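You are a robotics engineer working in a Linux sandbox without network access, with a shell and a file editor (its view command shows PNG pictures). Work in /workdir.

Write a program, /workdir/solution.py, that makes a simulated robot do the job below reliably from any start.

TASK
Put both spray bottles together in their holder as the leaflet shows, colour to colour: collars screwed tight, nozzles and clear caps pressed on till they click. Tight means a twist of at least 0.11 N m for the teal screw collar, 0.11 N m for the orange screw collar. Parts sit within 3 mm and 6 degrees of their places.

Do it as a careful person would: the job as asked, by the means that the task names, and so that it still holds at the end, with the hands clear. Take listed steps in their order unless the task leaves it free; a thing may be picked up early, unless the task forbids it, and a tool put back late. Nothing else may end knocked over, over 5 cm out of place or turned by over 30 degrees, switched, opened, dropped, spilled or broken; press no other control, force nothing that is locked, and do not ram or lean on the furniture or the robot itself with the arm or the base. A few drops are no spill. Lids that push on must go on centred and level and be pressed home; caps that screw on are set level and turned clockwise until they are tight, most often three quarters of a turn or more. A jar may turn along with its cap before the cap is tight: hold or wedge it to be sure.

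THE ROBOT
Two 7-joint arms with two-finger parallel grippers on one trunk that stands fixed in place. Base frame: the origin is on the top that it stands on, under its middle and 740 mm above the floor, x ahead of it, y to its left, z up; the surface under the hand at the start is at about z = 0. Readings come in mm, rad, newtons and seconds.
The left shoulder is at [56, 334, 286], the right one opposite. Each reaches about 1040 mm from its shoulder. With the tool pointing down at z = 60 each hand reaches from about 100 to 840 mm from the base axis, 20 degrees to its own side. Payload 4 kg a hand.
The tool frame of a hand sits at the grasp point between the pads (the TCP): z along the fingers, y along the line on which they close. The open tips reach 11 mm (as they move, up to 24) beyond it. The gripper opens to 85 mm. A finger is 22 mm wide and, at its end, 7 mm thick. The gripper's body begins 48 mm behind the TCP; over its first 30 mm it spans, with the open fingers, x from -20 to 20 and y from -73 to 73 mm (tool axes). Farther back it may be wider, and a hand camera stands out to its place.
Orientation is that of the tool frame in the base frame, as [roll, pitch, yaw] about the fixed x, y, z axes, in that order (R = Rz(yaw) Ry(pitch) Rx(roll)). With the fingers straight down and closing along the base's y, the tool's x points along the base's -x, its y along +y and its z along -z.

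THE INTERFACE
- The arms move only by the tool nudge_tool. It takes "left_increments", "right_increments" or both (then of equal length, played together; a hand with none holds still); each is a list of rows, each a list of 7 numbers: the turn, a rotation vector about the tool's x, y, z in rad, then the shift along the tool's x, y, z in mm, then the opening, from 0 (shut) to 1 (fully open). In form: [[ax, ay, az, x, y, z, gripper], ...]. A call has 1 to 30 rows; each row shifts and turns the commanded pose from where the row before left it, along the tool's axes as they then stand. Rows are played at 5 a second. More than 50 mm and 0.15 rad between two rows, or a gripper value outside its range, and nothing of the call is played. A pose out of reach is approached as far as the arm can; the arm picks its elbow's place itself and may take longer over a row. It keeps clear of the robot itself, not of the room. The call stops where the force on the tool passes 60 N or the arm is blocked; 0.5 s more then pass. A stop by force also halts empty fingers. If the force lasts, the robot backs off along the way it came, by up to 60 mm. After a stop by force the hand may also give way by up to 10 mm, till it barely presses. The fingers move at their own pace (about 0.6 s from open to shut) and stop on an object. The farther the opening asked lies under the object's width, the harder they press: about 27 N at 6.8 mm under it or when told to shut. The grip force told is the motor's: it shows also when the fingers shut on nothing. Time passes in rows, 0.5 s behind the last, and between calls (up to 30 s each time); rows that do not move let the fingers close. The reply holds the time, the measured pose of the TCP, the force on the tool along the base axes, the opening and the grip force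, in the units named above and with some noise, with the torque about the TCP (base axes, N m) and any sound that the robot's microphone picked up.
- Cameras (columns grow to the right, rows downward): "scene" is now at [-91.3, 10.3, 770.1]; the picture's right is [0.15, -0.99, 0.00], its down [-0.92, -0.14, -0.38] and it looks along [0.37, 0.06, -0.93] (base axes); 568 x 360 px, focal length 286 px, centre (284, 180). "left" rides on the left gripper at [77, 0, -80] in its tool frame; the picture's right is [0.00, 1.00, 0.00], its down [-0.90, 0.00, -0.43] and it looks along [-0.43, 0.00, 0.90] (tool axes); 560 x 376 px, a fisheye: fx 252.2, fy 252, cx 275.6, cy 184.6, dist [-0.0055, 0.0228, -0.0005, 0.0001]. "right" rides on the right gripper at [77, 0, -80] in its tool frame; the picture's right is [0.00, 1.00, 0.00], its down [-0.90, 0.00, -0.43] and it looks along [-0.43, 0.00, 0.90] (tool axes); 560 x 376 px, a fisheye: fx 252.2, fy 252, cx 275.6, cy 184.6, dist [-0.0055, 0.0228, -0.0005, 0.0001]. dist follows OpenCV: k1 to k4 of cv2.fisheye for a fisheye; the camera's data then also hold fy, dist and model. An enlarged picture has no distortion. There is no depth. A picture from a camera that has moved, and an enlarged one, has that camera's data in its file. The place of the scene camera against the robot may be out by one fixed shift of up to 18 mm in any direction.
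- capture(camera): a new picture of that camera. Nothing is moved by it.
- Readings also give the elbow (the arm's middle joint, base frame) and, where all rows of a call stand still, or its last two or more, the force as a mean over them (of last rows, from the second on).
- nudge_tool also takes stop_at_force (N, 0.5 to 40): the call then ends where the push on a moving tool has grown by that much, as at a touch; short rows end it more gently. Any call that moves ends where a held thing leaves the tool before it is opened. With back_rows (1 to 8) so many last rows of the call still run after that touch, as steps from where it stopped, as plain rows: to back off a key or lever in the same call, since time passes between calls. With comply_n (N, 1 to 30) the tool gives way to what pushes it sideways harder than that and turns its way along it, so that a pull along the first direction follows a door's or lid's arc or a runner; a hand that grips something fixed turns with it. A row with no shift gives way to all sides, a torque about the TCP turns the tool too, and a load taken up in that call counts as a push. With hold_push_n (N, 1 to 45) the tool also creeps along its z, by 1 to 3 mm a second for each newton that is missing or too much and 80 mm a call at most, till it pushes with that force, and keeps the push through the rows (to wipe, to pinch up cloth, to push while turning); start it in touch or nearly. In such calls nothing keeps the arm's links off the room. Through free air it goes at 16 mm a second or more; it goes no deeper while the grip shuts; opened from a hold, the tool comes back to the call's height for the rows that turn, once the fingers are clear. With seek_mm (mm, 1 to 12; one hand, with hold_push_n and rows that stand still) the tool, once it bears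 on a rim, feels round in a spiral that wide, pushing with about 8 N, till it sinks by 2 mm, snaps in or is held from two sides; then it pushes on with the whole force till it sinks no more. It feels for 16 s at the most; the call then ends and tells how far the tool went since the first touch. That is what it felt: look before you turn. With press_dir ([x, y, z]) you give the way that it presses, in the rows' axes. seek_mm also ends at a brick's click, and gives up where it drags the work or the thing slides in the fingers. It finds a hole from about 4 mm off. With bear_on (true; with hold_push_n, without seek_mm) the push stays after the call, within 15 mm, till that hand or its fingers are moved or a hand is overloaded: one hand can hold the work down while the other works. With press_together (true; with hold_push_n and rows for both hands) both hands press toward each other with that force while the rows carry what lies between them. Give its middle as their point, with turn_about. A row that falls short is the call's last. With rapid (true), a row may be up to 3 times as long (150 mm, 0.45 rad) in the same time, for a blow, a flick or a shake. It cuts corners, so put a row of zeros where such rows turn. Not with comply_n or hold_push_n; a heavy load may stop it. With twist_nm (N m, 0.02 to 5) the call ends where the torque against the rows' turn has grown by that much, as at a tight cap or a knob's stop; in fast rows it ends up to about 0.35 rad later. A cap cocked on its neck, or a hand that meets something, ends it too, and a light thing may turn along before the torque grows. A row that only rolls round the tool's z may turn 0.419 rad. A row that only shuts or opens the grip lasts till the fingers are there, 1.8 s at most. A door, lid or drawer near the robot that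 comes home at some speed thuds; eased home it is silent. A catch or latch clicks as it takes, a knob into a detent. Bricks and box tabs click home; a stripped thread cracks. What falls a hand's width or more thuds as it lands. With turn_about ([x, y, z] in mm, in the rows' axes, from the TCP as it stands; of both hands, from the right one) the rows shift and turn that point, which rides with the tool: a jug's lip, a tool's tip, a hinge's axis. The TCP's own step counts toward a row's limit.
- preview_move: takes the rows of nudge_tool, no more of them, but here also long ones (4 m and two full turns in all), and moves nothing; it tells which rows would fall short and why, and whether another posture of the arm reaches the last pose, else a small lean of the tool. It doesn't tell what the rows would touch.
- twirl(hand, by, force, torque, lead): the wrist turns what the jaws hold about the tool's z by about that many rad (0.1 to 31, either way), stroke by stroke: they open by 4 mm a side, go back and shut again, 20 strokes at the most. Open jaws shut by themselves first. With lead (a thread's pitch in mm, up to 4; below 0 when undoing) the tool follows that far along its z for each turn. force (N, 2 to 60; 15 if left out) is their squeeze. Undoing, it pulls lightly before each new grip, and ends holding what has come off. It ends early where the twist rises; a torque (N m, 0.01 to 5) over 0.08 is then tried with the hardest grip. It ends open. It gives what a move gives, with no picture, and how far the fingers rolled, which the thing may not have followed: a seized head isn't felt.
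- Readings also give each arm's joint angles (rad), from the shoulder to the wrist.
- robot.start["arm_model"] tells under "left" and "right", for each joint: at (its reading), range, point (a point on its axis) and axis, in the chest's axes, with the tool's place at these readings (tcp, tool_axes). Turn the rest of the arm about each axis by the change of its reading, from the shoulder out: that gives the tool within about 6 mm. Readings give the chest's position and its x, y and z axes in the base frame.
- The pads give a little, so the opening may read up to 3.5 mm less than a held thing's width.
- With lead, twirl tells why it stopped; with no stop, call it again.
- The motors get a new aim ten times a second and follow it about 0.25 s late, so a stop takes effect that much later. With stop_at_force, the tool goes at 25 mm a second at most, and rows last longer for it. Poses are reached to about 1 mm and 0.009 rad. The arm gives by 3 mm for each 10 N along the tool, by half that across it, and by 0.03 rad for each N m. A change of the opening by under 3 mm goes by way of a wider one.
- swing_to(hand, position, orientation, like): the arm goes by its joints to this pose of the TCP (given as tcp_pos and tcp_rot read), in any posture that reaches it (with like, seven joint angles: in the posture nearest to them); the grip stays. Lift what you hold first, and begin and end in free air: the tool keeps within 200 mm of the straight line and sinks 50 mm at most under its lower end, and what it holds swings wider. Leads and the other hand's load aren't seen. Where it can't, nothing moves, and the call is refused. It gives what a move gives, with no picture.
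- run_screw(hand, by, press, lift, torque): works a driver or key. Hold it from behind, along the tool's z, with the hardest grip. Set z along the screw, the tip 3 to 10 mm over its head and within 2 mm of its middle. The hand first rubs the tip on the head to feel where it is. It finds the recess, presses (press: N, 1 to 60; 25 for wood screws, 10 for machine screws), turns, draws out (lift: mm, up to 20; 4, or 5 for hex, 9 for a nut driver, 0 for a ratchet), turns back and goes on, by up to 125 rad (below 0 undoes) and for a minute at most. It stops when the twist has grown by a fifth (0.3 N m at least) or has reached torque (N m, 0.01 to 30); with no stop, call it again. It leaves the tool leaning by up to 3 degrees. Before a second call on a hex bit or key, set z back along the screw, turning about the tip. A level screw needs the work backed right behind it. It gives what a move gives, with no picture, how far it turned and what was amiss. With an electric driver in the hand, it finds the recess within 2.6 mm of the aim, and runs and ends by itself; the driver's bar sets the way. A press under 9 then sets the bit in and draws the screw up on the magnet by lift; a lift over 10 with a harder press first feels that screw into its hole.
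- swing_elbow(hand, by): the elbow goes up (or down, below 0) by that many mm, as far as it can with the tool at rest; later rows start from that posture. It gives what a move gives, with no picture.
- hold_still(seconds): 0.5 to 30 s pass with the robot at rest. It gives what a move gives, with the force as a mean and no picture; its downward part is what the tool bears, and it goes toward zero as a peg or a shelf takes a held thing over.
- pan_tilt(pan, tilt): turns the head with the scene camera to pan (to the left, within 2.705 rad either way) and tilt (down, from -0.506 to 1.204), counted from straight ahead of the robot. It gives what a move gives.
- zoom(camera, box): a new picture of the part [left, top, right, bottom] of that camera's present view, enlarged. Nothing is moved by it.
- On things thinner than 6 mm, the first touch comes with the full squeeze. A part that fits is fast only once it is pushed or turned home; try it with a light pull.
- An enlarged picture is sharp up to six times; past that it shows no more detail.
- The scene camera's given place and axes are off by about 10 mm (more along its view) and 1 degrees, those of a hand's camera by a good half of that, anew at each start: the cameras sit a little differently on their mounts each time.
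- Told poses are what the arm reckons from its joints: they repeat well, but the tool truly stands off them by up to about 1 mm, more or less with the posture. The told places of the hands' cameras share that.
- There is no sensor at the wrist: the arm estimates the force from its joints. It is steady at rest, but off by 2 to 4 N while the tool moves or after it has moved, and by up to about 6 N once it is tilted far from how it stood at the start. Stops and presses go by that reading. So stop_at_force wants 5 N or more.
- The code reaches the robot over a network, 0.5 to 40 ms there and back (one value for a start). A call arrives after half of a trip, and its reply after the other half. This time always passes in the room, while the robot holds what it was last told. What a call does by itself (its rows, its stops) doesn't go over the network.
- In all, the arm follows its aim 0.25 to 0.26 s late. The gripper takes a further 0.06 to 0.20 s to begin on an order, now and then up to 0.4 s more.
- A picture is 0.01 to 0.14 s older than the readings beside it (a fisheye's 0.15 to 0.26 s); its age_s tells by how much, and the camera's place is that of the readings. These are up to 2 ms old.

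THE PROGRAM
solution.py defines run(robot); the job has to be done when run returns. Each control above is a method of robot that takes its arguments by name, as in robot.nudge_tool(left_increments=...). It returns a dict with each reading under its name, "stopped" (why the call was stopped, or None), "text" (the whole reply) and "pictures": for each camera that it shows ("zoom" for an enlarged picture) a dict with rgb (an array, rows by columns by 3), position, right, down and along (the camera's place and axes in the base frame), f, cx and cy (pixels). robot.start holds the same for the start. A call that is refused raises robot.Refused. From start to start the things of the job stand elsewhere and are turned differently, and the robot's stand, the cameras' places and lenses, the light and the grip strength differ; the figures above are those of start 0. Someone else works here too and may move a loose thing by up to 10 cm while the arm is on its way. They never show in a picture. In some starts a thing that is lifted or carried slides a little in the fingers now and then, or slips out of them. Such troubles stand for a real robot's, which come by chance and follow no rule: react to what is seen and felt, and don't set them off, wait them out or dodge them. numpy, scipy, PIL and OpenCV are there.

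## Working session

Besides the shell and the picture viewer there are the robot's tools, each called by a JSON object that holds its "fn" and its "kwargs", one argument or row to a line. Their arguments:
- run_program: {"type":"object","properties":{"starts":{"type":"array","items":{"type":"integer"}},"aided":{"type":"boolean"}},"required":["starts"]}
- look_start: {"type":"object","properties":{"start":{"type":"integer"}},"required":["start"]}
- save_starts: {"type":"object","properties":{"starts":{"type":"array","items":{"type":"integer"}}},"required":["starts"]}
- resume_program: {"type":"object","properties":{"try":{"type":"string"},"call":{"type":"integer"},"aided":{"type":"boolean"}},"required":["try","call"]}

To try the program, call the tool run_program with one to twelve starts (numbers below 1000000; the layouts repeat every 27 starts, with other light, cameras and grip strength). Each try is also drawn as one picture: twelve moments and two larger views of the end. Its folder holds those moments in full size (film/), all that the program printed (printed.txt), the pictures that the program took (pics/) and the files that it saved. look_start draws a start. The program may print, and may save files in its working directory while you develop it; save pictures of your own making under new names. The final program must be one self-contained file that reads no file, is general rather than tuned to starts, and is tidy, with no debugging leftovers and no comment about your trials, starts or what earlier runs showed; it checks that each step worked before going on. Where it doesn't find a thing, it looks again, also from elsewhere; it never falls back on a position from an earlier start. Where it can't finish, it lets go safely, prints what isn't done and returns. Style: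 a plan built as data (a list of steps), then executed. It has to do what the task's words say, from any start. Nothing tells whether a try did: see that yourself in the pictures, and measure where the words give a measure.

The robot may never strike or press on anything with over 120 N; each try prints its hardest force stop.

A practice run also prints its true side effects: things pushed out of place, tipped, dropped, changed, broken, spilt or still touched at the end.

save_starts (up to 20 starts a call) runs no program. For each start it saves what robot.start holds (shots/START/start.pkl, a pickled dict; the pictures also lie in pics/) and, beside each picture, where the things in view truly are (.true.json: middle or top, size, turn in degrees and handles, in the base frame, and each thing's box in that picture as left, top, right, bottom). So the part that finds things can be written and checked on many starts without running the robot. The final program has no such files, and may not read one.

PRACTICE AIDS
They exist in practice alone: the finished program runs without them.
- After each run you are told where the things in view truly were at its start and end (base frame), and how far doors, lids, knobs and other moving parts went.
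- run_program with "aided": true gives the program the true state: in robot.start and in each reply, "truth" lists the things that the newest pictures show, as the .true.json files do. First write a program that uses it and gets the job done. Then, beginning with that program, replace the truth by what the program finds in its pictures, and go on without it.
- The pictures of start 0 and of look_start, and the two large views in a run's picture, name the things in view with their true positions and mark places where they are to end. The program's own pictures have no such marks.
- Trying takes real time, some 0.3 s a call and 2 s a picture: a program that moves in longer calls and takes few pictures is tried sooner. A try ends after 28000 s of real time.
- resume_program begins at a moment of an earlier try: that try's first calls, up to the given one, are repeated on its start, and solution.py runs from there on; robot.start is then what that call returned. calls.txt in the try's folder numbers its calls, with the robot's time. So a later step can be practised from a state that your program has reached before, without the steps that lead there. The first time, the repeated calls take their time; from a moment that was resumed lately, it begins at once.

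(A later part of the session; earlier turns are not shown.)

```bash
cd /workdir && cat src/g_job.py
```

```text
# ---------------------------------------------------------------- the job

@dataclass(frozen=True)
class Top:
    """What is to be seen on a stack: a shape, the height of its foot, and the height above which it shows."""
    shape: Shape
    foot: float
    perch: float


@dataclass(frozen=True)
class Seat:
    """How a part goes on. Its foot meets the stack at the height entry and is in place within slack of home.

    A part that fits snugly is pressed on with the force push."""
    onto: Top
    result: Top
    entry: float
    home: float
    slack: float
    push: float = 0.0
    clicks: bool = False


BARE_RING, BARE_NECK, BARE_PUMP = Top(RING, HOLDER_TOP, 0), Top(BOTTLE, 15, 60), Top(PUMP_TOP, 113, 113)
LOOSE_COLLAR, TIGHT_COLLAR, BARE_STEM = Top(COLLAR, 109, 109), Top(COLLAR, 101.5, 102.5), Top(PUMP_TOP, 113, 124.5)
IN_RING = Seat(BARE_RING, BARE_NECK, entry=HOLDER_TOP, home=15, slack=12)
IN_NECK = Seat(BARE_NECK, BARE_PUMP, entry=113, home=25, slack=12)
ON_NECK = Seat(BARE_PUMP, LOOSE_COLLAR, entry=127, home=109, slack=1.5, push=5)
ON_STEM = Seat(BARE_STEM, Top(NOZZLE, 128, 128), entry=135, home=128, slack=3, push=13, clicks=True)
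ON_COLLAR = Seat(TIGHT_COLLAR, Top(CAP, 117.5, 124), entry=141, home=117.5, slack=3, push=13, clicks=True)

SQUEEZE = 9.0
SPIRAL = [0.45 * np.sqrt(k) * heading(137.5 * k) for k in range(20)]
THREAD_LEAD = 2.8
TIGHT_TWIST = 0.16


class Job:
    def __init__(self, robot):
        self.robot = robot
        readings = dict(robot.start)
        self.arms = [Arm(robot, name, readings) for name in ("left", "right")]
        self.scene = None
        self.head_mount = np.zeros(6)
        self.failed_grasps = []
        self.disturbed = self.retrying = False

    # ---- getting about

    def travel(self, arm, position, axes, alone=True):
        """Brings a hand to the clear height over a position; the other arm makes way."""
        for other in self.arms:
            if other is not arm and alone:
                other.park()
        arm.rise()
        above = arm.lifted(position, axes, arm.load)
        arm.swing(np.r_[above[:2], max(above[2], position[2])], axes)

    def handiest(self, point):
        return sorted(self.arms, key=lambda arm: gap(point, arm.shoulder) + 150 * arm.parked)

    # ---- looking

    def overview(self):
        """Enlarged pictures of the whole table from the head, with both arms out of the way."""
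        for arm in self.arms:
            arm.park()
        self.robot.pan_tilt(pan=0, tilt=1.13)
        whole = View(self.robot.capture(camera="scene")["pictures"]["scene"])
        views = []
        for xs, ys in product(((40, 330), (260, 550)), ((-580, -130), (-200, 250), (180, 630))):
            pixels = whole.project(np.array(list(product(xs, ys, [10.0]))))
            box = np.r_[np.maximum(pixels.min(0), 0), np.minimum(pixels.max(0), whole.size)]
            views.append(View(self.robot.zoom(camera="scene", box=box.tolist())["pictures"]["zoom"], self.head_mount))
        return views

    def survey(self):
        """Notes where the holder and the loose parts are now."""
        views = self.overview()
        seen = find_rings(views)
        if seen and max(gap(place, self.scene.rings[colour]) for (_, place), colour in zip(seen, COLOURS)) > 6:
            self.scene.place_holder(np.array([place for _, place in seen]))
        for view in views:
            self.scene.scan(view)
        self.disturbed = False

    def get_ready(self):
        """Finds the holder, sets all three cameras right by its rings, and notes where the parts are."""
        views = self.overview()
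        seen = find_rings(views)
        rings = np.array([place for _, place in seen or self.seek_holder()])
        for arm in self.arms:
            rings = self.tune(arm, rings)
        if seen:
            sightings = [one for k, (view, place) in enumerate(seen) for one in sight(view, k, place, 5)]
            self.head_mount = calibrate(sightings, rings, 0.1)[0]
        for view in views:
            view.remount(self.head_mount)
            self.scene.scan(view)

    def seek_holder(self):
        for point in np.array(list(product((280, 400), (50, -150, 250), [300.0]))):
            arm = self.arms[point[1] < 0]
            self.travel(arm, point, tool_axes(arm.outward(point)))
            found = find_rings([arm.look(point * [1, 1, 0], 220)])
            if found:
                return found
        raise Trouble("the holder is not to be found")

    def tune(self, arm, rings):
        """Learns how a hand's camera sits on its mount by looking at the rings from three sides, far and near."""
        self.travel(arm, np.r_[rings.mean(0)[:2], 240], tool_axes(0))
        arm.opening, sightings = 3.0, []
        for height, yaws in ((240, (0, 90, 180)), (100, (180, 90, 0))):
            middle, found = rings.mean(0), []
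            for yaw in yaws:
                arm.move(np.r_[middle[:2], height], tool_axes(-arm.side * yaw))
                view = arm.look(middle, 95 if sightings else 115)
                found += [one for k in (0, 1) for one in sight(view, k, rings[k], 8 if sightings else 30)]
            if len(found) < 4:
                raise Trouble(f"the {arm.name} camera does not show the holder")
            sightings += found
            mount, rings, miss = calibrate(sightings, rings, 50)
            if miss > 0.8:
                raise Trouble(f"the pictures of the {arm.name} camera do not agree")
            arm.mount, self.scene = mount, self.scene or Scene(rings)
            self.scene.place_holder(rings)
        return rings

    def vantage(self, point):
        """An arm, a position and two turns of the tool from which to look at a point."""
        for away, rel, arm in product((0, 50, 100, 150, 200), (0, 90, -90), self.handiest(point)):
            for way in (0, 45, -45, 90, -90, 180):
                position = np.r_[point[:2], 204] + away * heading(arm.outward(point) + way)
                turns = [tool_axes(arm.outward(position) + rel + side) for side in (-35, 35)]
                if all(arm.reaches(self.scene, position, axes) for axes in turns):
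                    return arm, position, turns
        return None

    def inspect(self, lead):
        """Looks closely at a place where a part may be; gives the part if it is there or near."""
        kind, scene = lead.kind, self.scene
        vantage = self.vantage(lead.pose.middle)
        if not vantage:
            return None
        arm, position, turns = vantage
        self.travel(arm, position, turns[0])
        arm.opening = FULL_OPENING
        scene.forget(lead)
        seen = scene.scan(arm.look(lead.pose.middle * [1, 1, 0], 140), KINDS + [PUMPS] * (kind is PUMPS and not lead.perch))
        if lead.perch:
            thing = lead
        else:
            thing = min((thing for thing in seen if thing.kind is kind), default=None,
                        key=lambda thing: gap(thing.pose.middle, lead.pose.middle) - 200 * thing.merit)
        if not thing:
            return None
        scene.forget(thing)
        point, half = self.window(thing)
        views = [arm.look(point, half + 12)]
        arm.move(axes=turns[1])
        views.append(arm.look(point, half + 12))
        if thing.perch:
            pose = self.pinpoint(kind.shape, thing.pose, views, thing.shows)
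        else:
            pose = identify(kind, views, point, scene.ground)
        if pose.score < (0.33 if kind.tint == "pale" else 0.45):
            return None
        thing = Thing(kind, pose, 1.0, thing.perch)
        scene.note(thing)
        return thing

    @staticmethod
    def window(thing):
        """The middle of what shows of a part, and how far that reaches."""
        shape, pose = thing.kind.shape, thing.pose
        hidden = max(thing.perch - pose.middle[2] + shape.height / 2, 0) if thing.perch else 0
        return pose.middle + pose.axis * hidden / 2, np.hypot(shape.radius, (shape.height - hidden) / 2)

    @staticmethod
    def pinpoint(shape, guess, views, shows, rises=(0,), play=(2, 2, 1, 0.02, 0.02, 0.02)):
        """The pose of a part that is near a guess, or higher than that by one of the given rises."""
        guesses = [Pose(guess.middle + UP * rise, guess.axis) for rise in rises]
        guesses += [slide(shape, [guess], views[0], 6, shows)[0] for guess in guesses]
        return max((fit(shape, guess, views, play, reach=1.5, keep=shows) for guess in guesses),
                   key=lambda pose: pose.score)

    def leads(self, kind):
        """Places where a part may be: where it was seen, then where the head sees it now, then all over the table."""
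        def known(least):
            things = [thing for thing in self.scene.loose if thing.kind is kind and thing.merit > least]
            return sorted(things, key=lambda thing: -thing.merit - 0.2 * (self.scene.ground(thing.pose.middle, 60) > 0))

        if self.disturbed:
            self.survey()
        yield from known(0.28)
        self.survey()
        yield from known(0.2)
        for ahead, across in product((120, -70), (250, -250, 80, -80, 430, -430)):
            yield Thing(kind, Pose(self.scene.board.point(ahead, across, 10), UP))

    def find(self, kind):
        for lead in self.leads(kind):
            thing = self.inspect(lead)
            if thing:
                return thing
        raise Trouble(f"no {kind.name} is to be found")

    def look_at_stack(self, arm, colour, top, rises=(0,), yaws=(-50, 50), alone=True):
        """Measures the top of a stack from two sides, with the hand over it."""
        guess = top.shape.standing(self.scene.rings[colour], top.foot)
        pitch = round(lean(arm.load.pose)) if arm.load else 0
        views = []
        for rel in yaws:
            axes = tool_axes(arm.outward(guess.middle) + rel, pitch)
            if views:
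                arm.move(axes=axes)
            else:
                self.travel(arm, guess.middle, axes, alone)
            point = np.r_[guess.middle[:2], max(guess.middle[2], top.perch + top.shape.height / 3 * bool(top.perch))]
            views.append(arm.look(point, top.shape.radius + top.shape.height / 4 + 10))
        play = (2, 2, 3, 0.05, 0.05, 0.05) if len(rises) > 1 else (2, 2, 1.5, 0.01, 0.01, 0.01)
        return self.pinpoint(top.shape, guess, views, lambda points: points[:, 2] > top.perch - 0.5, rises, play)

    def look_at_load(self, arm):
        """Measures how the part sits in the fingers now."""
        shape, expected = arm.load.kind.shape, arm.load_pose()
        view = arm.look(expected.middle, np.hypot(shape.radius, shape.height / 2) + 12)
        axes = arm.place()[1]
        guesses = [Pose(expected.middle - UP * slid, expected.axis) for slid in (0, 2.5, 5, 8)]
        guesses += [Pose(expected.middle, turn(axes[:, 1] * swung) @ expected.axis) for swung in (-0.15, 0.15)]
        poses = [fit(shape, guess, [view], [0.2, 0.2, 3, 0.003, 0.06, 0.003], axes, reach=1.5) for guess in guesses]
        pose = max(poses, key=lambda pose: pose.score * (1.1 if pose is poses[0] else 1))
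        if pose.score > 0.3:
            arm.load.pose = pose.into(*arm.place())

    # ---- handling

    def pick(self, thing):
        """Grips a part after a last look, and lifts it; gives the arm that has it."""
        kind, shape = thing.kind, thing.kind.shape
        grasp = choose_grasp(self.scene, self.arms, thing, self.failed_grasps)
        if not grasp:
            raise Trouble(f"there is no room to grip the {kind.name}")
        arm = grasp.arm
        lowest = grasp.position[2] + (hand_points(grasp.opening, grasp.width) @ grasp.axes[2]).min()
        descent = thing.pose.middle[2] + shape.drop(-thing.pose.axis) + 12 - lowest
        self.travel(arm, grasp.position, grasp.axes)
        arm.opening = grasp.opening
        arm.move(grasp.position + UP * descent)
        point, half = self.window(thing)
        turns = 0.03 * (thing.pose.tilt > 5)
        pose = fit(shape, thing.pose, [arm.look(point, half + 8)], [2, 2, 0.05, 1e-4, 1e-4, turns + 1e-4],
                   keep=thing.shows)
        if pose.score < 0.6 * thing.pose.score:
            raise Trouble(f"the {kind.name} is no longer where it was")
        self.failed_grasps.append(grasp.axes)
        position = grasp.position + (pose.middle - thing.pose.middle) * [1, 1, 0]
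        arm.steer(position + UP * descent)
        if arm.move(position, step=5, stop_at_force=8):
            raise Trouble(f"the fingers met something beside the {kind.name}")
        arm.grip(grasp.width - SQUEEZE)
        held = pose.into(*arm.place())
        held.middle[1] = 0
        held.axis = unit(held.axis * ([0, 1, 0] if abs(held.axis[1]) > 0.7 else [1, 0, 1]))
        arm.load, arm.load_width = Thing(kind, held), grasp.width
        if not arm.holds():
            arm.let_go(grasp.opening - arm.read("width"))
            raise Trouble(f"the fingers missed the {kind.name}")
        self.failed_grasps.pop()
        self.scene.forget(thing)
        if thing.perch:
            arm.shift(UP * (thing.perch - pose.middle[2] + shape.height / 2 + 12), step=15)
        arm.rise()
        return arm

    def set_down(self, arm):
        """Puts the held part on a free place of the board, upright if it can; a pump goes back into a stand."""
        kind, scene = arm.load.kind, self.scene
        self.look_at_load(arm)
        position, axes, thing = choose_stand(scene, arm) or choose_resting_place(scene, self.arms, arm)
        scene.shunned.append(thing.pose.middle)
        self.travel(arm, position, axes)
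        arm.steer(position + UP * (100 if thing.perch else 12))
        arm.move(position, step=5 if thing.perch else 2, stop_at_force=6)
        if arm.place()[0][2] > position[2] + 7:
            raise Trouble(f"something is in the way of the {kind.name}")
        arm.let_go()
        scene.shunned.pop()
        scene.note(thing)
        arm.shift(UP * 20, step=10)
        arm.rise()

    def fetch(self, kind):
        """Gets a part into a hand the right way up, setting it down and gripping it anew where it has to."""
        for _ in range(5):
            arm = self.pick(self.find(kind))
            if fit_to_mount(arm.load):
                return arm
            self.set_down(arm)
        raise Trouble(f"the {kind.name} could not be turned upright")

    def insert(self, arm, colour, seat):
        """Lowers the held part onto the stack till it is home. Where it lands on a rim, it is tried a little aside."""
        kind = arm.load.kind
        target = self.look_at_stack(arm, colour, seat.onto)
        if target.score < 0.3:
            self.disturbed = True
            raise Trouble(f"the {colour} stack is not as it should be")
        self.look_at_load(arm)
        if not fit_to_mount(arm.load):
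            raise Trouble(f"the {kind.name} has turned in the fingers")
        axes = upright(arm.load_pose().axis).T @ arm.aim[1]
        foot = arm.load.pose.middle - arm.load.pose.axis * kind.shape.height / 2
        home = target.middle + UP * (seat.home - seat.onto.foot - seat.onto.shape.height / 2) - axes @ foot
        height = seat.entry - seat.home
        for aside in SPIRAL if seat.push else 2 * np.array(SPIRAL[:5]):
            arm.steer(home + aside + UP * (height + 5), axes)
            if not seat.push:
                arm.move(home + aside - UP, step=4, stop_at_force=7)
            elif arm.press(seat.push, height + 5):
                return True
            height = arm.place()[0][2] - home[2]
            if height < seat.slack:
                return False
            arm.shift(UP * 5)
        if height > seat.entry - seat.home - 3:
            raise Trouble(f"the {kind.name} does not go on")
        arm.shift(-UP * 5, step=2, stop_at_force=6)
        return False

    def push_on(self, arm, thing):
        """Presses a part that sits on a stack with the shut fingertips."""
        arm.opening = 0.0
        arm.steer(thing.pose.middle + UP * (thing.kind.shape.height / 2 + fingertips(0) + 5))
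        arm.press(25, 10)
        arm.rise()

    def find_on_stack(self, arm, colour, kind, top):
        """The part as it sits on the stack and how much too high it is, or None if it is not there."""
        for yaws in ((50, -50), (-100, 0)):
            pose = self.look_at_stack(arm, colour, top, rises=(0, 3, 7), yaws=yaws)
            if pose.score > 0.36:
                high = pose.middle[2] - top.shape.height / 2 - top.foot
                pose.middle = pose.middle - pose.axis * (kind.shape.height - top.shape.height) / 2
                return Thing(kind, pose, 3.0, top.perch, colour), high
        return None

    def accept(self, thing, high):
        """Notes a part as built if it sits in its place, else as loose."""
        scene = self.scene
        if abs(high) > 2.2 or thing.pose.tilt > 6:
            scene.note(thing)
            return False
        scene.forget(thing)
        scene.built = [other for other in scene.built if (other.kind, other.stack) != (thing.kind, thing.stack)] + [thing]
        return True

    def settled(self, arm, colour, kind, seat, clicked=False):
        """Looks whether a part is in its place on the stack; one that has not clicked yet is pressed first."""
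        found = self.find_on_stack(arm, colour, kind, seat.result)
        if found and seat.clicks and not clicked and found[0].pose.tilt < 10:
            self.push_on(arm, found[0])
            found = self.find_on_stack(arm, colour, kind, seat.result)
        return bool(found) and self.accept(*found)

    def mount(self, colour, kind, seat):
        if self.retrying and self.settled(self.handiest(self.scene.rings[colour])[0], colour, kind, seat):
            return
        arm = self.fetch(kind)
        clicked = self.insert(arm, colour, seat)
        arm.let_go()
        arm.shift(UP * 30, step=15)
        if not self.settled(arm, colour, kind, seat, clicked):
            raise Trouble(f"the {kind.name} does not sit right on the {colour} stack")

    def centre_pump(self, colour):
        """Pinches the pump's flange together with the neck under it, from two sides, so that a collar fits over both."""
        arm = self.handiest(self.scene.rings[colour])[0]
        pump = self.look_at_stack(arm, colour, BARE_PUMP)
        if pump.score < 0.3:
            raise Trouble(f"the pump is not in the {colour} bottle")
        for rel in (50, -40):
            arm.opening = 34.0
            arm.steer(pump.middle + UP * 5, tool_axes(arm.outward(pump.middle) + rel))
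            arm.grip(14.0)
            width = arm.read("width")
            arm.grip(34.0)
            if abs(width - 18.4) > 3:
                raise Trouble(f"the fingers missed the neck of the {colour} bottle")

    def steady(self, arm, colour):
        """Takes hold of a bottle from the side, low enough for the other hand to turn its collar."""
        bottle = BOTTLE.standing(self.scene.rings[colour], BARE_NECK.foot)
        options = []
        for yaw, height in product(range(15, 80, 5), (66, 70)):
            axes = tool_axes(arm.side * yaw, -60)
            position = np.r_[bottle.middle[:2], height] - 12 * axes[:, 2]
            own = [thing for thing in self.scene.built if gap(thing.pose.middle, bottle.middle) < 20]
            room = self.scene.room(position + hand_points(54, 34) @ axes.T, 5, own)
            if room > 2 and arm.reaches(self.scene, position, axes):
                options.append((abs(yaw - 45) + height - 3 * min(room, 8), position, axes))
        if not options:
            raise Trouble(f"there is no room to hold the {colour} bottle")
        _, position, axes = min(options, key=lambda option: option[0])
        self.travel(arm, position, axes)
        arm.opening = 54.0
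        arm.move(position - 55 * axes[:, 2])
        pose = fit(BOTTLE, bottle, [arm.look(bottle.middle, 60)], [1.5, 1.5, 0.5, 0.005, 0.005, 0.005],
                   keep=lambda points: (points[:, 2] > HOLDER_TOP + 3) & (points[:, 2] < 97))
        if pose.score < 0.2:
            raise Trouble(f"the {colour} bottle is not in its ring")
        if arm.move(position + (pose.middle - bottle.middle) * [1, 1, 0], step=5, stop_at_force=10):
            raise Trouble(f"the hand met something beside the {colour} bottle")
        arm.grip(BOTTLES[colour].width - SQUEEZE)

    @staticmethod
    def stroke(arm, rows, **feel):
        """Turns the wrist clockwise (below 0: back), following the thread; tells whether the twist stopped it."""
        position, axes = arm.aim
        roll = np.copysign(0.32, rows)
        sink = roll * THREAD_LEAD / (2 * np.pi)
        return arm.play([[0, 0, roll, 0, 0, sink]] * abs(rows), position + axes[:, 2] * sink * abs(rows),
                        axes @ turn(UP * roll * abs(rows)), **feel)

    def screw(self, arm, kind, collar):
        """Turns a collar down its thread, stroke by stroke, till it has borne the twist three times running."""
        start, outward = np.r_[collar.middle[:2], 129], arm.outward(collar.middle)
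        to_go = (collar.middle[2] - COLLAR.height / 2 - TIGHT_COLLAR.foot) / THREAD_LEAD * 2 * np.pi
        arm.opening, stops = kind.width + 9, 0
        for _ in range(14):
            arm.move(axes=tool_axes(outward))
            arm.move(axes=tool_axes(outward + 147))
            arm.steer(start)
            arm.grip(kind.width - SQUEEZE)
            if abs(arm.read("width") - kind.width) > 3:
                raise Trouble(f"the fingers missed the {kind.name}")
            before = arm.read("joint angles")[6]
            stops = stops + 1 if self.stroke(arm, 16, twist_nm=TIGHT_TWIST) else 0
            to_go -= abs(arm.read("joint angles")[6] - before)
            if stops >= 3 and to_go > 3:
                self.stroke(arm, -2)
            arm.grip(kind.width + 9)
            if stops >= 3 and to_go <= 3:
                return
        raise Trouble(f"the {kind.name} does not get tight")

    def tighten(self, colour):
        """One hand holds the bottle while the other screws its collar down."""
        kind = COLLARS[colour]
        holder, screwer = self.arms[::1 if (self.scene.rings[colour] - self.scene.holder.origin)[1] > 0 else -1]
        self.steady(holder, colour)
        try:
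            yaws = (-holder.side * 60, -holder.side * 140)
            collar = self.look_at_stack(screwer, colour, LOOSE_COLLAR, rises=(0, -3.5, -7), yaws=yaws, alone=False)
            if collar.score < 0.3:
                raise Trouble(f"the {kind.name} is not on its bottle")
            self.screw(screwer, kind, collar)
        finally:
            screwer.grip(kind.width + 9)
            screwer.rise()
            holder.grip(54.0)
            holder.shift(-55 * holder.aim[1][:, 2], step=15)
            screwer.park()
        found = self.find_on_stack(holder, colour, kind, TIGHT_COLLAR)
        if not found or found[1] > 1.5 or not self.accept(*found):
            raise Trouble(f"the {kind.name} is not down on its bottle")

    # ---- when something has gone wrong

    def free_hands(self):
        """Leaves both hands empty and lifted, with whatever they held put down."""
        for arm in sorted(self.arms, key=lambda arm: -arm.aim[0][2]):
            if arm.load and not arm.holds():
                arm.load, self.disturbed = None, True
            if arm.load:
                arm.rise()
                self.set_down(arm)
            elif arm.read("grip_force") > 5:
                arm.let_go(17)
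            arm.rise()


@dataclass(frozen=True)
class Step:
    text: str
    action: object
    colour: str
    arguments: tuple = ()


PLAN = [
    *(Step(f"stand the {c} bottle in the {c} ring", Job.mount, c, (BOTTLES[c], IN_RING)) for c in COLOURS),
    *(step for c in COLOURS for step in (
        Step(f"put a pump into the {c} bottle", Job.mount, c, (PUMPS, IN_NECK)),
        Step(f"centre the pump on the {c} bottle", Job.centre_pump, c))),
    *(step for c in COLOURS for step in (
        Step(f"set the {c} collar on the {c} bottle", Job.mount, c, (COLLARS[c], ON_NECK)),
        Step(f"screw the {c} collar tight", Job.tighten, c))),
    *(Step(f"press a nozzle onto the {c} bottle", Job.mount, c, (NOZZLES, ON_STEM)) for c in COLOURS),
    *(Step(f"press a cap onto the {c} bottle", Job.mount, c, (CAPS, ON_COLLAR)) for c in COLOURS),
]


def attempt(job, text, action, tries=5):
    """Does one thing, anew after each trouble; tells whether it got done."""
    job.failed_grasps.clear()
    for count in range(tries):
        job.retrying = count > 0
        try:
            job.free_hands()
            action()
            return True
        except (Trouble, job.robot.Refused) as trouble:
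            print(f"{text}: {trouble}")
    return False


def run(robot):
    job = Job(robot)
    ready = attempt(job, "find the holder and the parts", job.get_ready, tries=3)
    undone = []
    for step in PLAN:
        blocked = not ready or any(earlier.colour == step.colour for earlier in undone)
        if blocked or not attempt(job, step.text, lambda: step.action(job, step.colour, *step.arguments)):
            undone.append(step)
    attempt(job, "clear the hands", lambda: [arm.park() for arm in job.arms])
    print("Not done: " + "; ".join(step.text for step in undone) if undone else "Both spray bottles are put together.")
```

```bash
cd /workdir && cat src/b_shapes.py src/c_vision.py
```

```text
# ---------------------------------------------------------------- the parts

COLOURS = ("teal", "orange")


class Shape:
    """A solid of revolution: its section and its sharp rims, as (radius, height over the foot)."""

    def __init__(self, section, rims, clear=False):
        self.section = np.array(section, float)
        self.radius, self.height = self.section.max(0)
        self.rims = np.array(rims, float)
        self.clear = clear
        self.spacing = (self.radius + self.height / 4) / 14
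        solid = np.zeros((int(self.height * 10) + 20, int(self.radius * 10) + 10), np.uint8)
        cv2.fillPoly(solid, [np.round(self.section * 10 + [0, 10]).astype(np.int32)], 1)
        self.solid = cv2.erode(solid, np.ones((5, 5), np.uint8)) > 0

    def drop(self, axis):
        """How far its lowest point lies under its middle."""
        flat = np.sqrt(max(1 - axis[2] ** 2, 0))
        return (self.section[:, 0] * flat - (self.section[:, 1] - self.height / 2) * axis[2]).max()

    def standing(self, place, z):
        """Its pose when it stands upright at that place with its foot at height z."""
        return Pose(np.array([place[0], place[1], z + self.height / 2]), UP)

    def hidden(self, points, eye):
        """Which points the solid itself hides from the eye (both in its own axes)."""
        steps = 0.5 + np.linspace(0, 1, 40) ** 2 * np.hypot(self.height, 2 * self.radius)
        along = points[:, None] + unit(eye - points)[:, None] * steps[:, None]
        rows = np.clip(along[..., 2] * 10 + 10.5, 0, self.solid.shape[0] - 1).astype(int)
        columns = np.minimum(np.hypot(along[..., 0], along[..., 1]) * 10 + 0.5, self.solid.shape[1] - 1)
        return self.solid[rows, columns.astype(int)].any(1)

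    def edges(self, pose, eye):
        """Points on the rims and on the outline that the eye sees, and the edges' directions there."""
        foot = pose.middle - pose.axis * self.height / 2
        high = (eye - foot) @ pose.axis
        out = eye - foot - high * pose.axis + 1e-6
        wide = np.linalg.norm(out)
        axes = np.array([out / wide, np.cross(pose.axis, out / wide), pose.axis])
        sides = np.diff(self.section, axis=0)
        points, ways = [], []
        for k, (r, z) in enumerate(np.r_[self.rims, self.section[1:-1]]):
            a = np.linspace(0, 2 * np.pi, max(12, int(2 * np.pi * r / self.spacing)), endpoint=False)
            if k >= len(self.rims):  # a soft corner shows only where it is the outline
                if r == 0 or (self.rims == (r, z)).all(1).any():
                    continue
                facing = [dz * (wide * np.cos(a) - r) > dr * (high - z) for dr, dz in sides[k - len(self.rims):][:2]]
                a = a[facing[0] != facing[1]]
            points.append(np.c_[r * np.cos(a), r * np.sin(a), np.full_like(a, z)])
            ways.append(np.c_[-np.sin(a), np.cos(a), np.zeros_like(a)])
        for k, ((r, z), (dr, dz)) in enumerate(zip(self.section, sides)):
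            cosine = (r + dr / dz * (high - z)) / wide if dz > 0 else 1
            if abs(cosine) < 0.98:
                sine = np.sqrt(1 - cosine ** 2)
                count = int(np.ceil(dz * max(wide / np.hypot(wide, high), 0.3) / self.spacing))
                for outward in np.array([[cosine, sine, 0], [cosine, -sine, 0]]):
                    way = outward * dr + UP * dz
                    points.append(outward * r + UP * z + way * (np.arange(count)[:, None] + 0.5) / count)
                    ways.append(np.tile(unit(way), (count, 1)))
        points, ways = np.concatenate(points), np.concatenate(ways)
        seen = np.ones(len(points), bool) if self.clear else ~self.hidden(points, np.array([wide, 0, high]))
        return foot + points[seen] @ axes, ways[seen] @ axes


BOTTLE = Shape([(0, 0), (15.5, 0), (17, 1.3), (17, 76), (15.8, 81.8), (12.5, 85), (9.2, 86), (9.2, 98), (6.8, 98),
                (6.8, 84), (0, 84)], [(17.1, 35), (17.1, 62.5), (9.2, 98), (6.8, 98)])
PUMP = Shape([(0, 0), (1.25, 0), (1.25, 55), (4.75, 63), (4.75, 88), (9, 88), (9, 90), (6, 90), (6, 101),
              (5.2, 102), (1.9, 102), (1.9, 110), (0, 110)], [(6, 101), (1.9, 110)])
PUMP_TOP = Shape([(0, 0), (9, 0), (9, 2), (6, 2), (6, 13), (5.2, 14), (1.9, 14), (1.9, 22), (0, 22)],
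                 [(6, 13), (1.9, 22)])
COLLAR = Shape([(10, 0), (13.8, 0), (13.9, 15), (12.8, 16), (9.4, 16), (9.4, 22), (6.7, 22), (6.7, 14), (10, 14)],
               [(10, 0), (13.9, 15), (9.4, 22), (6.7, 22)])
NOZZLE = Shape([(2.9, 0), (7.4, 0), (7.4, 12), (6.5, 13), (0, 13), (0, 7), (2.9, 7)],
               [(2.9, 0), (7.4, 0), (7.4, 12), (6.5, 13)])
CAP = Shape([(0, 26.7), (9.8, 26.7), (9.8, 0), (12.4, 0), (12.4, 27.6), (11, 30), (0, 30)],
            [(9.8, 0), (12.4, 0), (11, 30)], clear=True)
RING = Shape([(19.35, 0), (26, 0)], [(19.35, 0), (26, 0)], clear=True)


@dataclass(frozen=True)
class Kind:
    """A sort of part. It is gripped where it is so wide, within band; from above, the fingertips go down to tips."""
    name: str
    shape: Shape
    tint: str
    width: float = 0.0
    band: tuple = (0, 0)
    tips: float = 0.0


BOTTLES = {colour: Kind(f"{colour} bottle", BOTTLE, colour, 34, (30, 76), 56) for colour in COLOURS}
COLLARS = {colour: Kind(f"{colour} collar", COLLAR, colour, 27.8, (0, 15), 2.5) for colour in COLOURS}
CAPS = Kind("cap", CAP, "pale", 24.8, (0, 27), 11)
NOZZLES = Kind("nozzle", NOZZLE, "dark", 14.8, (0, 12), 2.5)
PUMPS = Kind("pump", PUMP, "pale", 12, (90, 101), 92)
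KINDS = [*BOTTLES.values(), *COLLARS.values(), CAPS, NOZZLES]

# ---------------------------------------------------------------- pictures

class View:
    """An enlarged picture with its camera; mount is that camera's shift and turn from its told place."""

    def __init__(self, picture, mount=np.zeros(6)):
        self.rgb = picture["rgb"]
        self.told = np.array(picture["position"]), np.array([picture[k] for k in ("right", "down", "along")]).T
        self.f = picture["f"]
        self.centre = np.array([picture["cx"], picture["cy"]]) - 0.5
        self.size = np.array(self.rgb.shape[1::-1])
        self.blurred, self.tints = {}, {}
        self.remount(mount)

    def remount(self, mount):
        eye, axes = self.told
        self.eye, self.axes = eye + axes @ mount[:3], axes @ turn(mount[3:])

    def project(self, points):
        seen = (points - self.eye) @ self.axes
        return self.centre + self.f * seen[..., :2] / np.maximum(seen[..., 2:], 1)

    def on_level(self, pixels, z):
        """The points at height z that these pixels show."""
        flat = (pixels - self.centre) / self.f
        rays = flat @ self.axes[:, :2].T + self.axes[:, 2]
        return self.eye + rays * (z - self.eye[2]) / rays[..., 2:]

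    def scale(self, point):
        """Pixels for each mm at that point."""
        return self.f / max((point - self.eye) @ self.axes[:, 2], 1)

    def shows(self, pixels, margin=0):
        return ((pixels >= margin) & (pixels <= self.size - 1 - margin)).all(-1)

    def tones(self, blur):
        """The blurred picture on a log scale, so that an edge counts the same in light and shade."""
        blur = round(max(blur, 0.7) * 3) / 3
        if blur not in self.blurred:
            self.blurred[blur] = cv2.GaussianBlur(np.log(self.rgb.astype(np.float32) + 25), (0, 0), blur)
        return self.blurred[blur]

    def tint(self, name):
        """How much each pixel has that tint, from 0 to 1. Dark and pale count against the surroundings."""
        if name not in self.tints:
            red, green, blue = cv2.split(cv2.GaussianBlur(self.rgb.astype(np.float32), (0, 0), 1) + 4)
            if name == "teal":
                share = (np.minimum(green, 1.2 * blue) - red) / green * 4 - 1
            elif name == "orange":
                share = np.minimum(0.68 - green / red, 0.52 - blue / red) * 7
            else:
                level = blue if name == "pale" else np.maximum(red, blue)
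                shrink = 1 / max(self.scale(self.on_level(self.size / 2, 0)), 1)
                small = cv2.resize(level.clip(0, 255).astype(np.uint8), None, fx=shrink, fy=shrink)
                around = cv2.resize(cv2.medianBlur(small, 71 if name == "pale" else 45), tuple(self.size)) + 1.0
                if name == "pale":
                    grey = (np.minimum(red, blue) / np.maximum(red, blue) - 0.55) * 6
                    share = np.minimum((level / around - 1.05) * 5, grey)
                else:
                    share = np.minimum((0.88 - level / around) * 3.5, 2 - np.abs(red - blue) / around * 6)
            self.tints[name] = share.clip(0, 1).astype(np.float32)
        return self.tints[name]

    def cover(self, shape, pose, grow=0.0):
        """The pixels that a part covers, with so many mm round it."""
        hull = cv2.convexHull(self.project(shape.edges(pose, self.eye)[0]).astype(np.int32))
        mask = cv2.fillConvexPoly(np.zeros(self.rgb.shape[:2], np.uint8), hull, 1)
        return cv2.polylines(mask, [hull], True, 1, int(2 * grow * self.scale(pose.middle)) + 1) > 0

    def trace(self, shape, pose, keep=None):
        """The part's edges in this picture: points, their pixels and the normals there."""
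        points, ways = shape.edges(pose, self.eye)
        if keep:
            points, ways = points[keep(points)], ways[keep(points)]
        pixels = self.project(points)
        return points, pixels, unit(self.project(points + 0.1 * ways) - pixels)[:, ::-1] * [1, -1]

    def probe(self, pixels, normals, reach):
        """Seeks an edge within reach of each pixel along its normal: how far off it is, and how sure (0 to 1)."""
        step = max(reach / 8, 0.6)
        offsets = np.arange(-12, 13) * step
        tones = self.tones(step)
        lines = [(pixels + normals[:, ::-1] * [side, -side])[:, None] + normals[:, None] * offsets[:, None]
                 for side in (-2 * step, 2 * step)]
        left, right = (cv2.remap(tones, line.astype(np.float32), None, cv2.INTER_LINEAR,
                                 borderMode=cv2.BORDER_REPLICATE) for line in lines)
        mean = (left + right) / 2
        across = np.linalg.norm(mean[:, 4:] - mean[:, :-4], axis=2)
        clean = np.maximum(across - np.linalg.norm(left - right, axis=2)[:, 2:-2], 0)
        sure = (clean ** 2 / (clean ** 2 + 0.06 ** 2))[:, 1:-1]
        before, at, after = across[:, :-2], across[:, 1:-1], across[:, 2:]
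        peak = offsets[3:-3] + step * np.clip((after - before) / np.maximum(4 * at - 2 * (before + after), 1e-6), -1, 1)
        sure = sure * ((at >= before) & (at > after))
        best = np.arange(len(pixels)), (sure * at ** 0.3 * np.exp(-(peak / reach) ** 2)).argmax(1)
        return peak[best], sure[best] * self.shows(pixels, 3)


def support(shape, pose, views, keep=None):
    """The share of the part's edges that the pictures show where they should be."""
    found = []
    for view in views:
        _, pixels, normals = view.trace(shape, pose, keep)
        slack = max(0.4 * view.scale(pose.middle), 1.0)
        if len(pixels):
            off, sure = view.probe(pixels, normals, 1.5 * slack)
            found.extend(sure * np.exp(-0.5 * (off / slack) ** 2))
    return np.sum(found) / (len(found) + 10)


def fit(shape, guess, views, play, axes=np.eye(3), reach=2.5, keep=None):
    """Moves a guessed pose till the part's edges lie on those in the pictures.

    play is how far the guess may be out, along (mm) and about (rad) the given axes."""
    change, pose = np.zeros(6), guess
    for wide in np.r_[np.geomspace(reach, 0.6, 6), 0.6, 0.6]:
        normal, pull = np.diag(1 / np.square(play)), -change / np.square(play)
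        for view in views:
            points, pixels, normals = view.trace(shape, pose, keep)
            if not len(points):
                continue
            scale = view.scale(pose.middle)
            reach_px = max(wide * scale, 1.5)
            off, sure = view.probe(pixels, normals, reach_px)
            moves = [np.tile(a, (len(points), 1)) for a in axes.T] + [np.cross(a, points - pose.middle) for a in axes.T]
            slopes = np.array([((view.project(points + 0.01 * m) - pixels) * normals).sum(1) * 100 for m in moves])
            weights = sure / (1 + (2 * off / reach_px) ** 2) ** 2 / reach_px ** 2
            normal += slopes * weights @ slopes.T
            pull += slopes @ (weights * off)
        change += np.linalg.solve(normal, pull)
        pose = Pose(guess.middle + axes @ change[:3], turn(axes @ change[3:]) @ guess.axis)
    pose.score = support(shape, pose, views, keep)
    return pose


def slide(shape, guesses, view, reach, keep=None):
    """Shifts each guess level, by up to reach, to where its edges match the picture best. The best come first."""
    middle = guesses[0].middle
    scale = view.scale(middle)
    step = max(1.0, shape.spacing * 0.7 * scale)
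    far = int(reach * scale / step) + 1
    half = far + int((np.hypot(shape.height / 2, shape.radius) * 1.4 + gap([g.middle for g in guesses], middle).max())
                     * scale / step) + 3
    corner = view.project(middle) - half * step
    patch = cv2.warpAffine(view.tones(step * 0.7), np.c_[np.eye(2) * step, corner], (2 * half + 1,) * 2,
                           flags=cv2.INTER_LINEAR | cv2.WARP_INVERSE_MAP, borderValue=(np.nan,) * 3)
    down, right = np.gradient(patch, axis=(0, 1))
    slopes = np.array([np.linalg.norm(right * np.cos(a) + down * np.sin(a), axis=2) for a in np.arange(8) * np.pi / 8])
    clean = np.fmax(slopes - np.roll(slopes, 4, axis=0), 0)
    maps = clean / (clean + 0.06)
    moved = []
    for guess in guesses:
        _, pixels, normals = view.trace(shape, guess, keep)
        bins = np.round(np.arctan2(normals[:, 1], normals[:, 0]) * 8 / np.pi).astype(int) % 8
        total = np.zeros((2 * far + 1,) * 2)
        for k, (u, v) in zip(bins, np.clip(np.round((pixels - corner) / step).astype(int), far, 2 * half - far)):
            total += maps[k, v - far:v + far + 1, u - far:u + far + 1]
        shift = (np.array(np.unravel_index(total.argmax(), total.shape))[::-1] - far) * step
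        moved.append(Pose(view.on_level(view.project(guess.middle) + shift, guess.middle[2]), guess.axis,
                          total.max() / (len(bins) + 10)))
    return sorted(moved, key=lambda pose: -pose.score)


def spots(view, kind, least=0.12):
    """The pixels where a patch of the kind's tint and size stands out, the clearest first."""
    size = kind.shape.radius * view.scale(view.on_level(view.size / 2, 0))
    shrink = min(4 / size, 1)
    tint = cv2.resize(view.tint(kind.tint), None, fx=shrink, fy=shrink, interpolation=cv2.INTER_AREA)
    size *= shrink
    stands_out = cv2.GaussianBlur(tint, (0, 0), 0.7 * size) - cv2.GaussianBlur(tint, (0, 0), 2 * size)
    rows, columns = np.nonzero((stands_out == cv2.dilate(stands_out, np.ones((7, 7)))) & (stands_out > least))
    order = np.argsort(-stands_out[rows, columns])
    return (np.c_[columns, rows][order] + 0.5) / shrink


def contrast(kind, pose, view):
    """How much more of the kind's tint lies inside its outline than just outside."""
    inside = view.cover(kind.shape, pose)
    outside = view.cover(kind.shape, pose, 5) & ~view.cover(kind.shape, pose, 1)
    tint = view.tint(kind.tint)
    return tint[inside].sum() / (inside.sum() + 1) - tint[outside].sum() / (outside.sum() + 1)


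def lies(kind, view, pixel, ground):
    """The likeliest ways in which a part of that kind may stand or lie at this pixel, the best first."""
    shape = kind.shape
    long = shape.height > 4 * shape.radius
    axes = [UP, -UP] + [heading(a) for a in np.arange(0, 360, 7.5 if long else 15)]
    if not long:
        axes += [unit(UP + 0.45 * heading(a)) for a in range(0, 360, 45)]
    guesses = []
    for axis in axes:
        floor = ground(view.on_level(pixel, 5 + shape.drop(axis)))
        guesses.append(Pose(view.on_level(pixel, floor + shape.drop(axis)), axis))
    slid = slide(shape, guesses, view, 4 + 0.35 * shape.height)
    tried = slid[:3] + [pose for pose in slid[3:] if abs(pose.axis[2]) == 1]
    tried += [Pose(slid[0].middle, -slid[0].axis)]
    poses = [fit(shape, pose, [view], [3, 3, 1.5, 0.1, 0.1, 0.1], reach=1.5 * shape.spacing + 1) for pose in tried]
    return sorted(poses, key=lambda pose: -pose.score)


def identify(kind, views, point, ground):
    """How the part at that point rests, from pictures taken from different sides."""
    shape = kind.shape
    guesses = [pose for view in views for pose in lies(kind, view, view.project(point), ground)]
    guesses.append(Pose(guesses[0].middle, -guesses[0].axis))
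    poses = [fit(shape, guess, views, [3, 3, 3, 0.15, 0.15, 0.15], reach=2) for guess in guesses]
    pose = max(poses, key=lambda pose: pose.score * (1.03 if pose.tilt < 5 else 1))
    axis = np.sign(pose.axis[2]) * UP if abs(pose.axis[2]) > 0.995 else pose.axis
    axis = unit(axis * [1, 1, 0]) if abs(axis[2]) < 0.05 else axis
    level = ground(pose.middle) + shape.drop(axis)
    if abs(axis[2]) in (0, 1) and abs(level - pose.middle[2]) < 3.5:
        play = [2, 2, 0.01, 1e-4, 1e-4, 0.05]
        pose = fit(shape, Pose(np.r_[pose.middle[:2], level], axis), views, play, reach=1.5)
    return pose


def ring_edges(view, guess, reach):
    """Finds a ring of the holder near a guess: its pose, the pixels on its edges and their radii."""
    nearer = [Pose(guess + (view.eye - guess) * share, UP) for share in np.linspace(-0.135, 0.135, 7)]
    ring = max((fit(RING, pose, [view], [3, 3, 25, 0.02, 0.02, 0.02], upright(unit(view.eye - pose.middle)))
                for pose in slide(RING, nearer, view, reach)[:3]), key=lambda pose: pose.score)
    points, pixels, normals = view.trace(RING, ring)
    radii = np.linalg.norm(points - ring.middle, axis=1)
    off, sure = view.probe(pixels, normals, max(0.6 * view.scale(guess), 1.5))
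    good = (sure > 0.6) & (np.abs(off) < max(0.4 * view.scale(guess), 1))
    ring = Pose(view.on_level(view.project(ring.middle), guess[2]), UP, ring.score)
    return ring, (pixels + normals * off[:, None])[good], radii[good]


def calibrate(sightings, rings, ring_play):
    """The camera's mount, and the places of the rings, that explain all sightings (view, ring, pixels, radii).

    An arm's told place drifts a little with its height, so the rings may seem to drift too."""
    lowest = min(view.told[0][2] for view, *_ in sightings)

    def misses(values):
        found = [values[:3] / 12, values[3:6] / 0.015, values[6:10] / ring_play, values[10:] / 0.01]
        for view, k, pixels, radii in sightings:
            view.remount(values[:6])
            middle = rings[k][:2] + values[6 + 2 * k:][:2] + values[10:] * (view.told[0][2] - lowest)
            found.append((gap(view.on_level(pixels, HOLDER_TOP), middle) - radii) / 1.5)
        return np.concatenate(found)

    solved = least_squares(misses, np.zeros(12), x_scale=[1] * 3 + [0.003] * 3 + [1] * 4 + [0.003] * 2)
    miss = 1.5 * misses(solved.x)[12:].std()
    return solved.x[:6], rings + np.c_[solved.x[6:10].reshape(2, 2), [0, 0]], miss
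```

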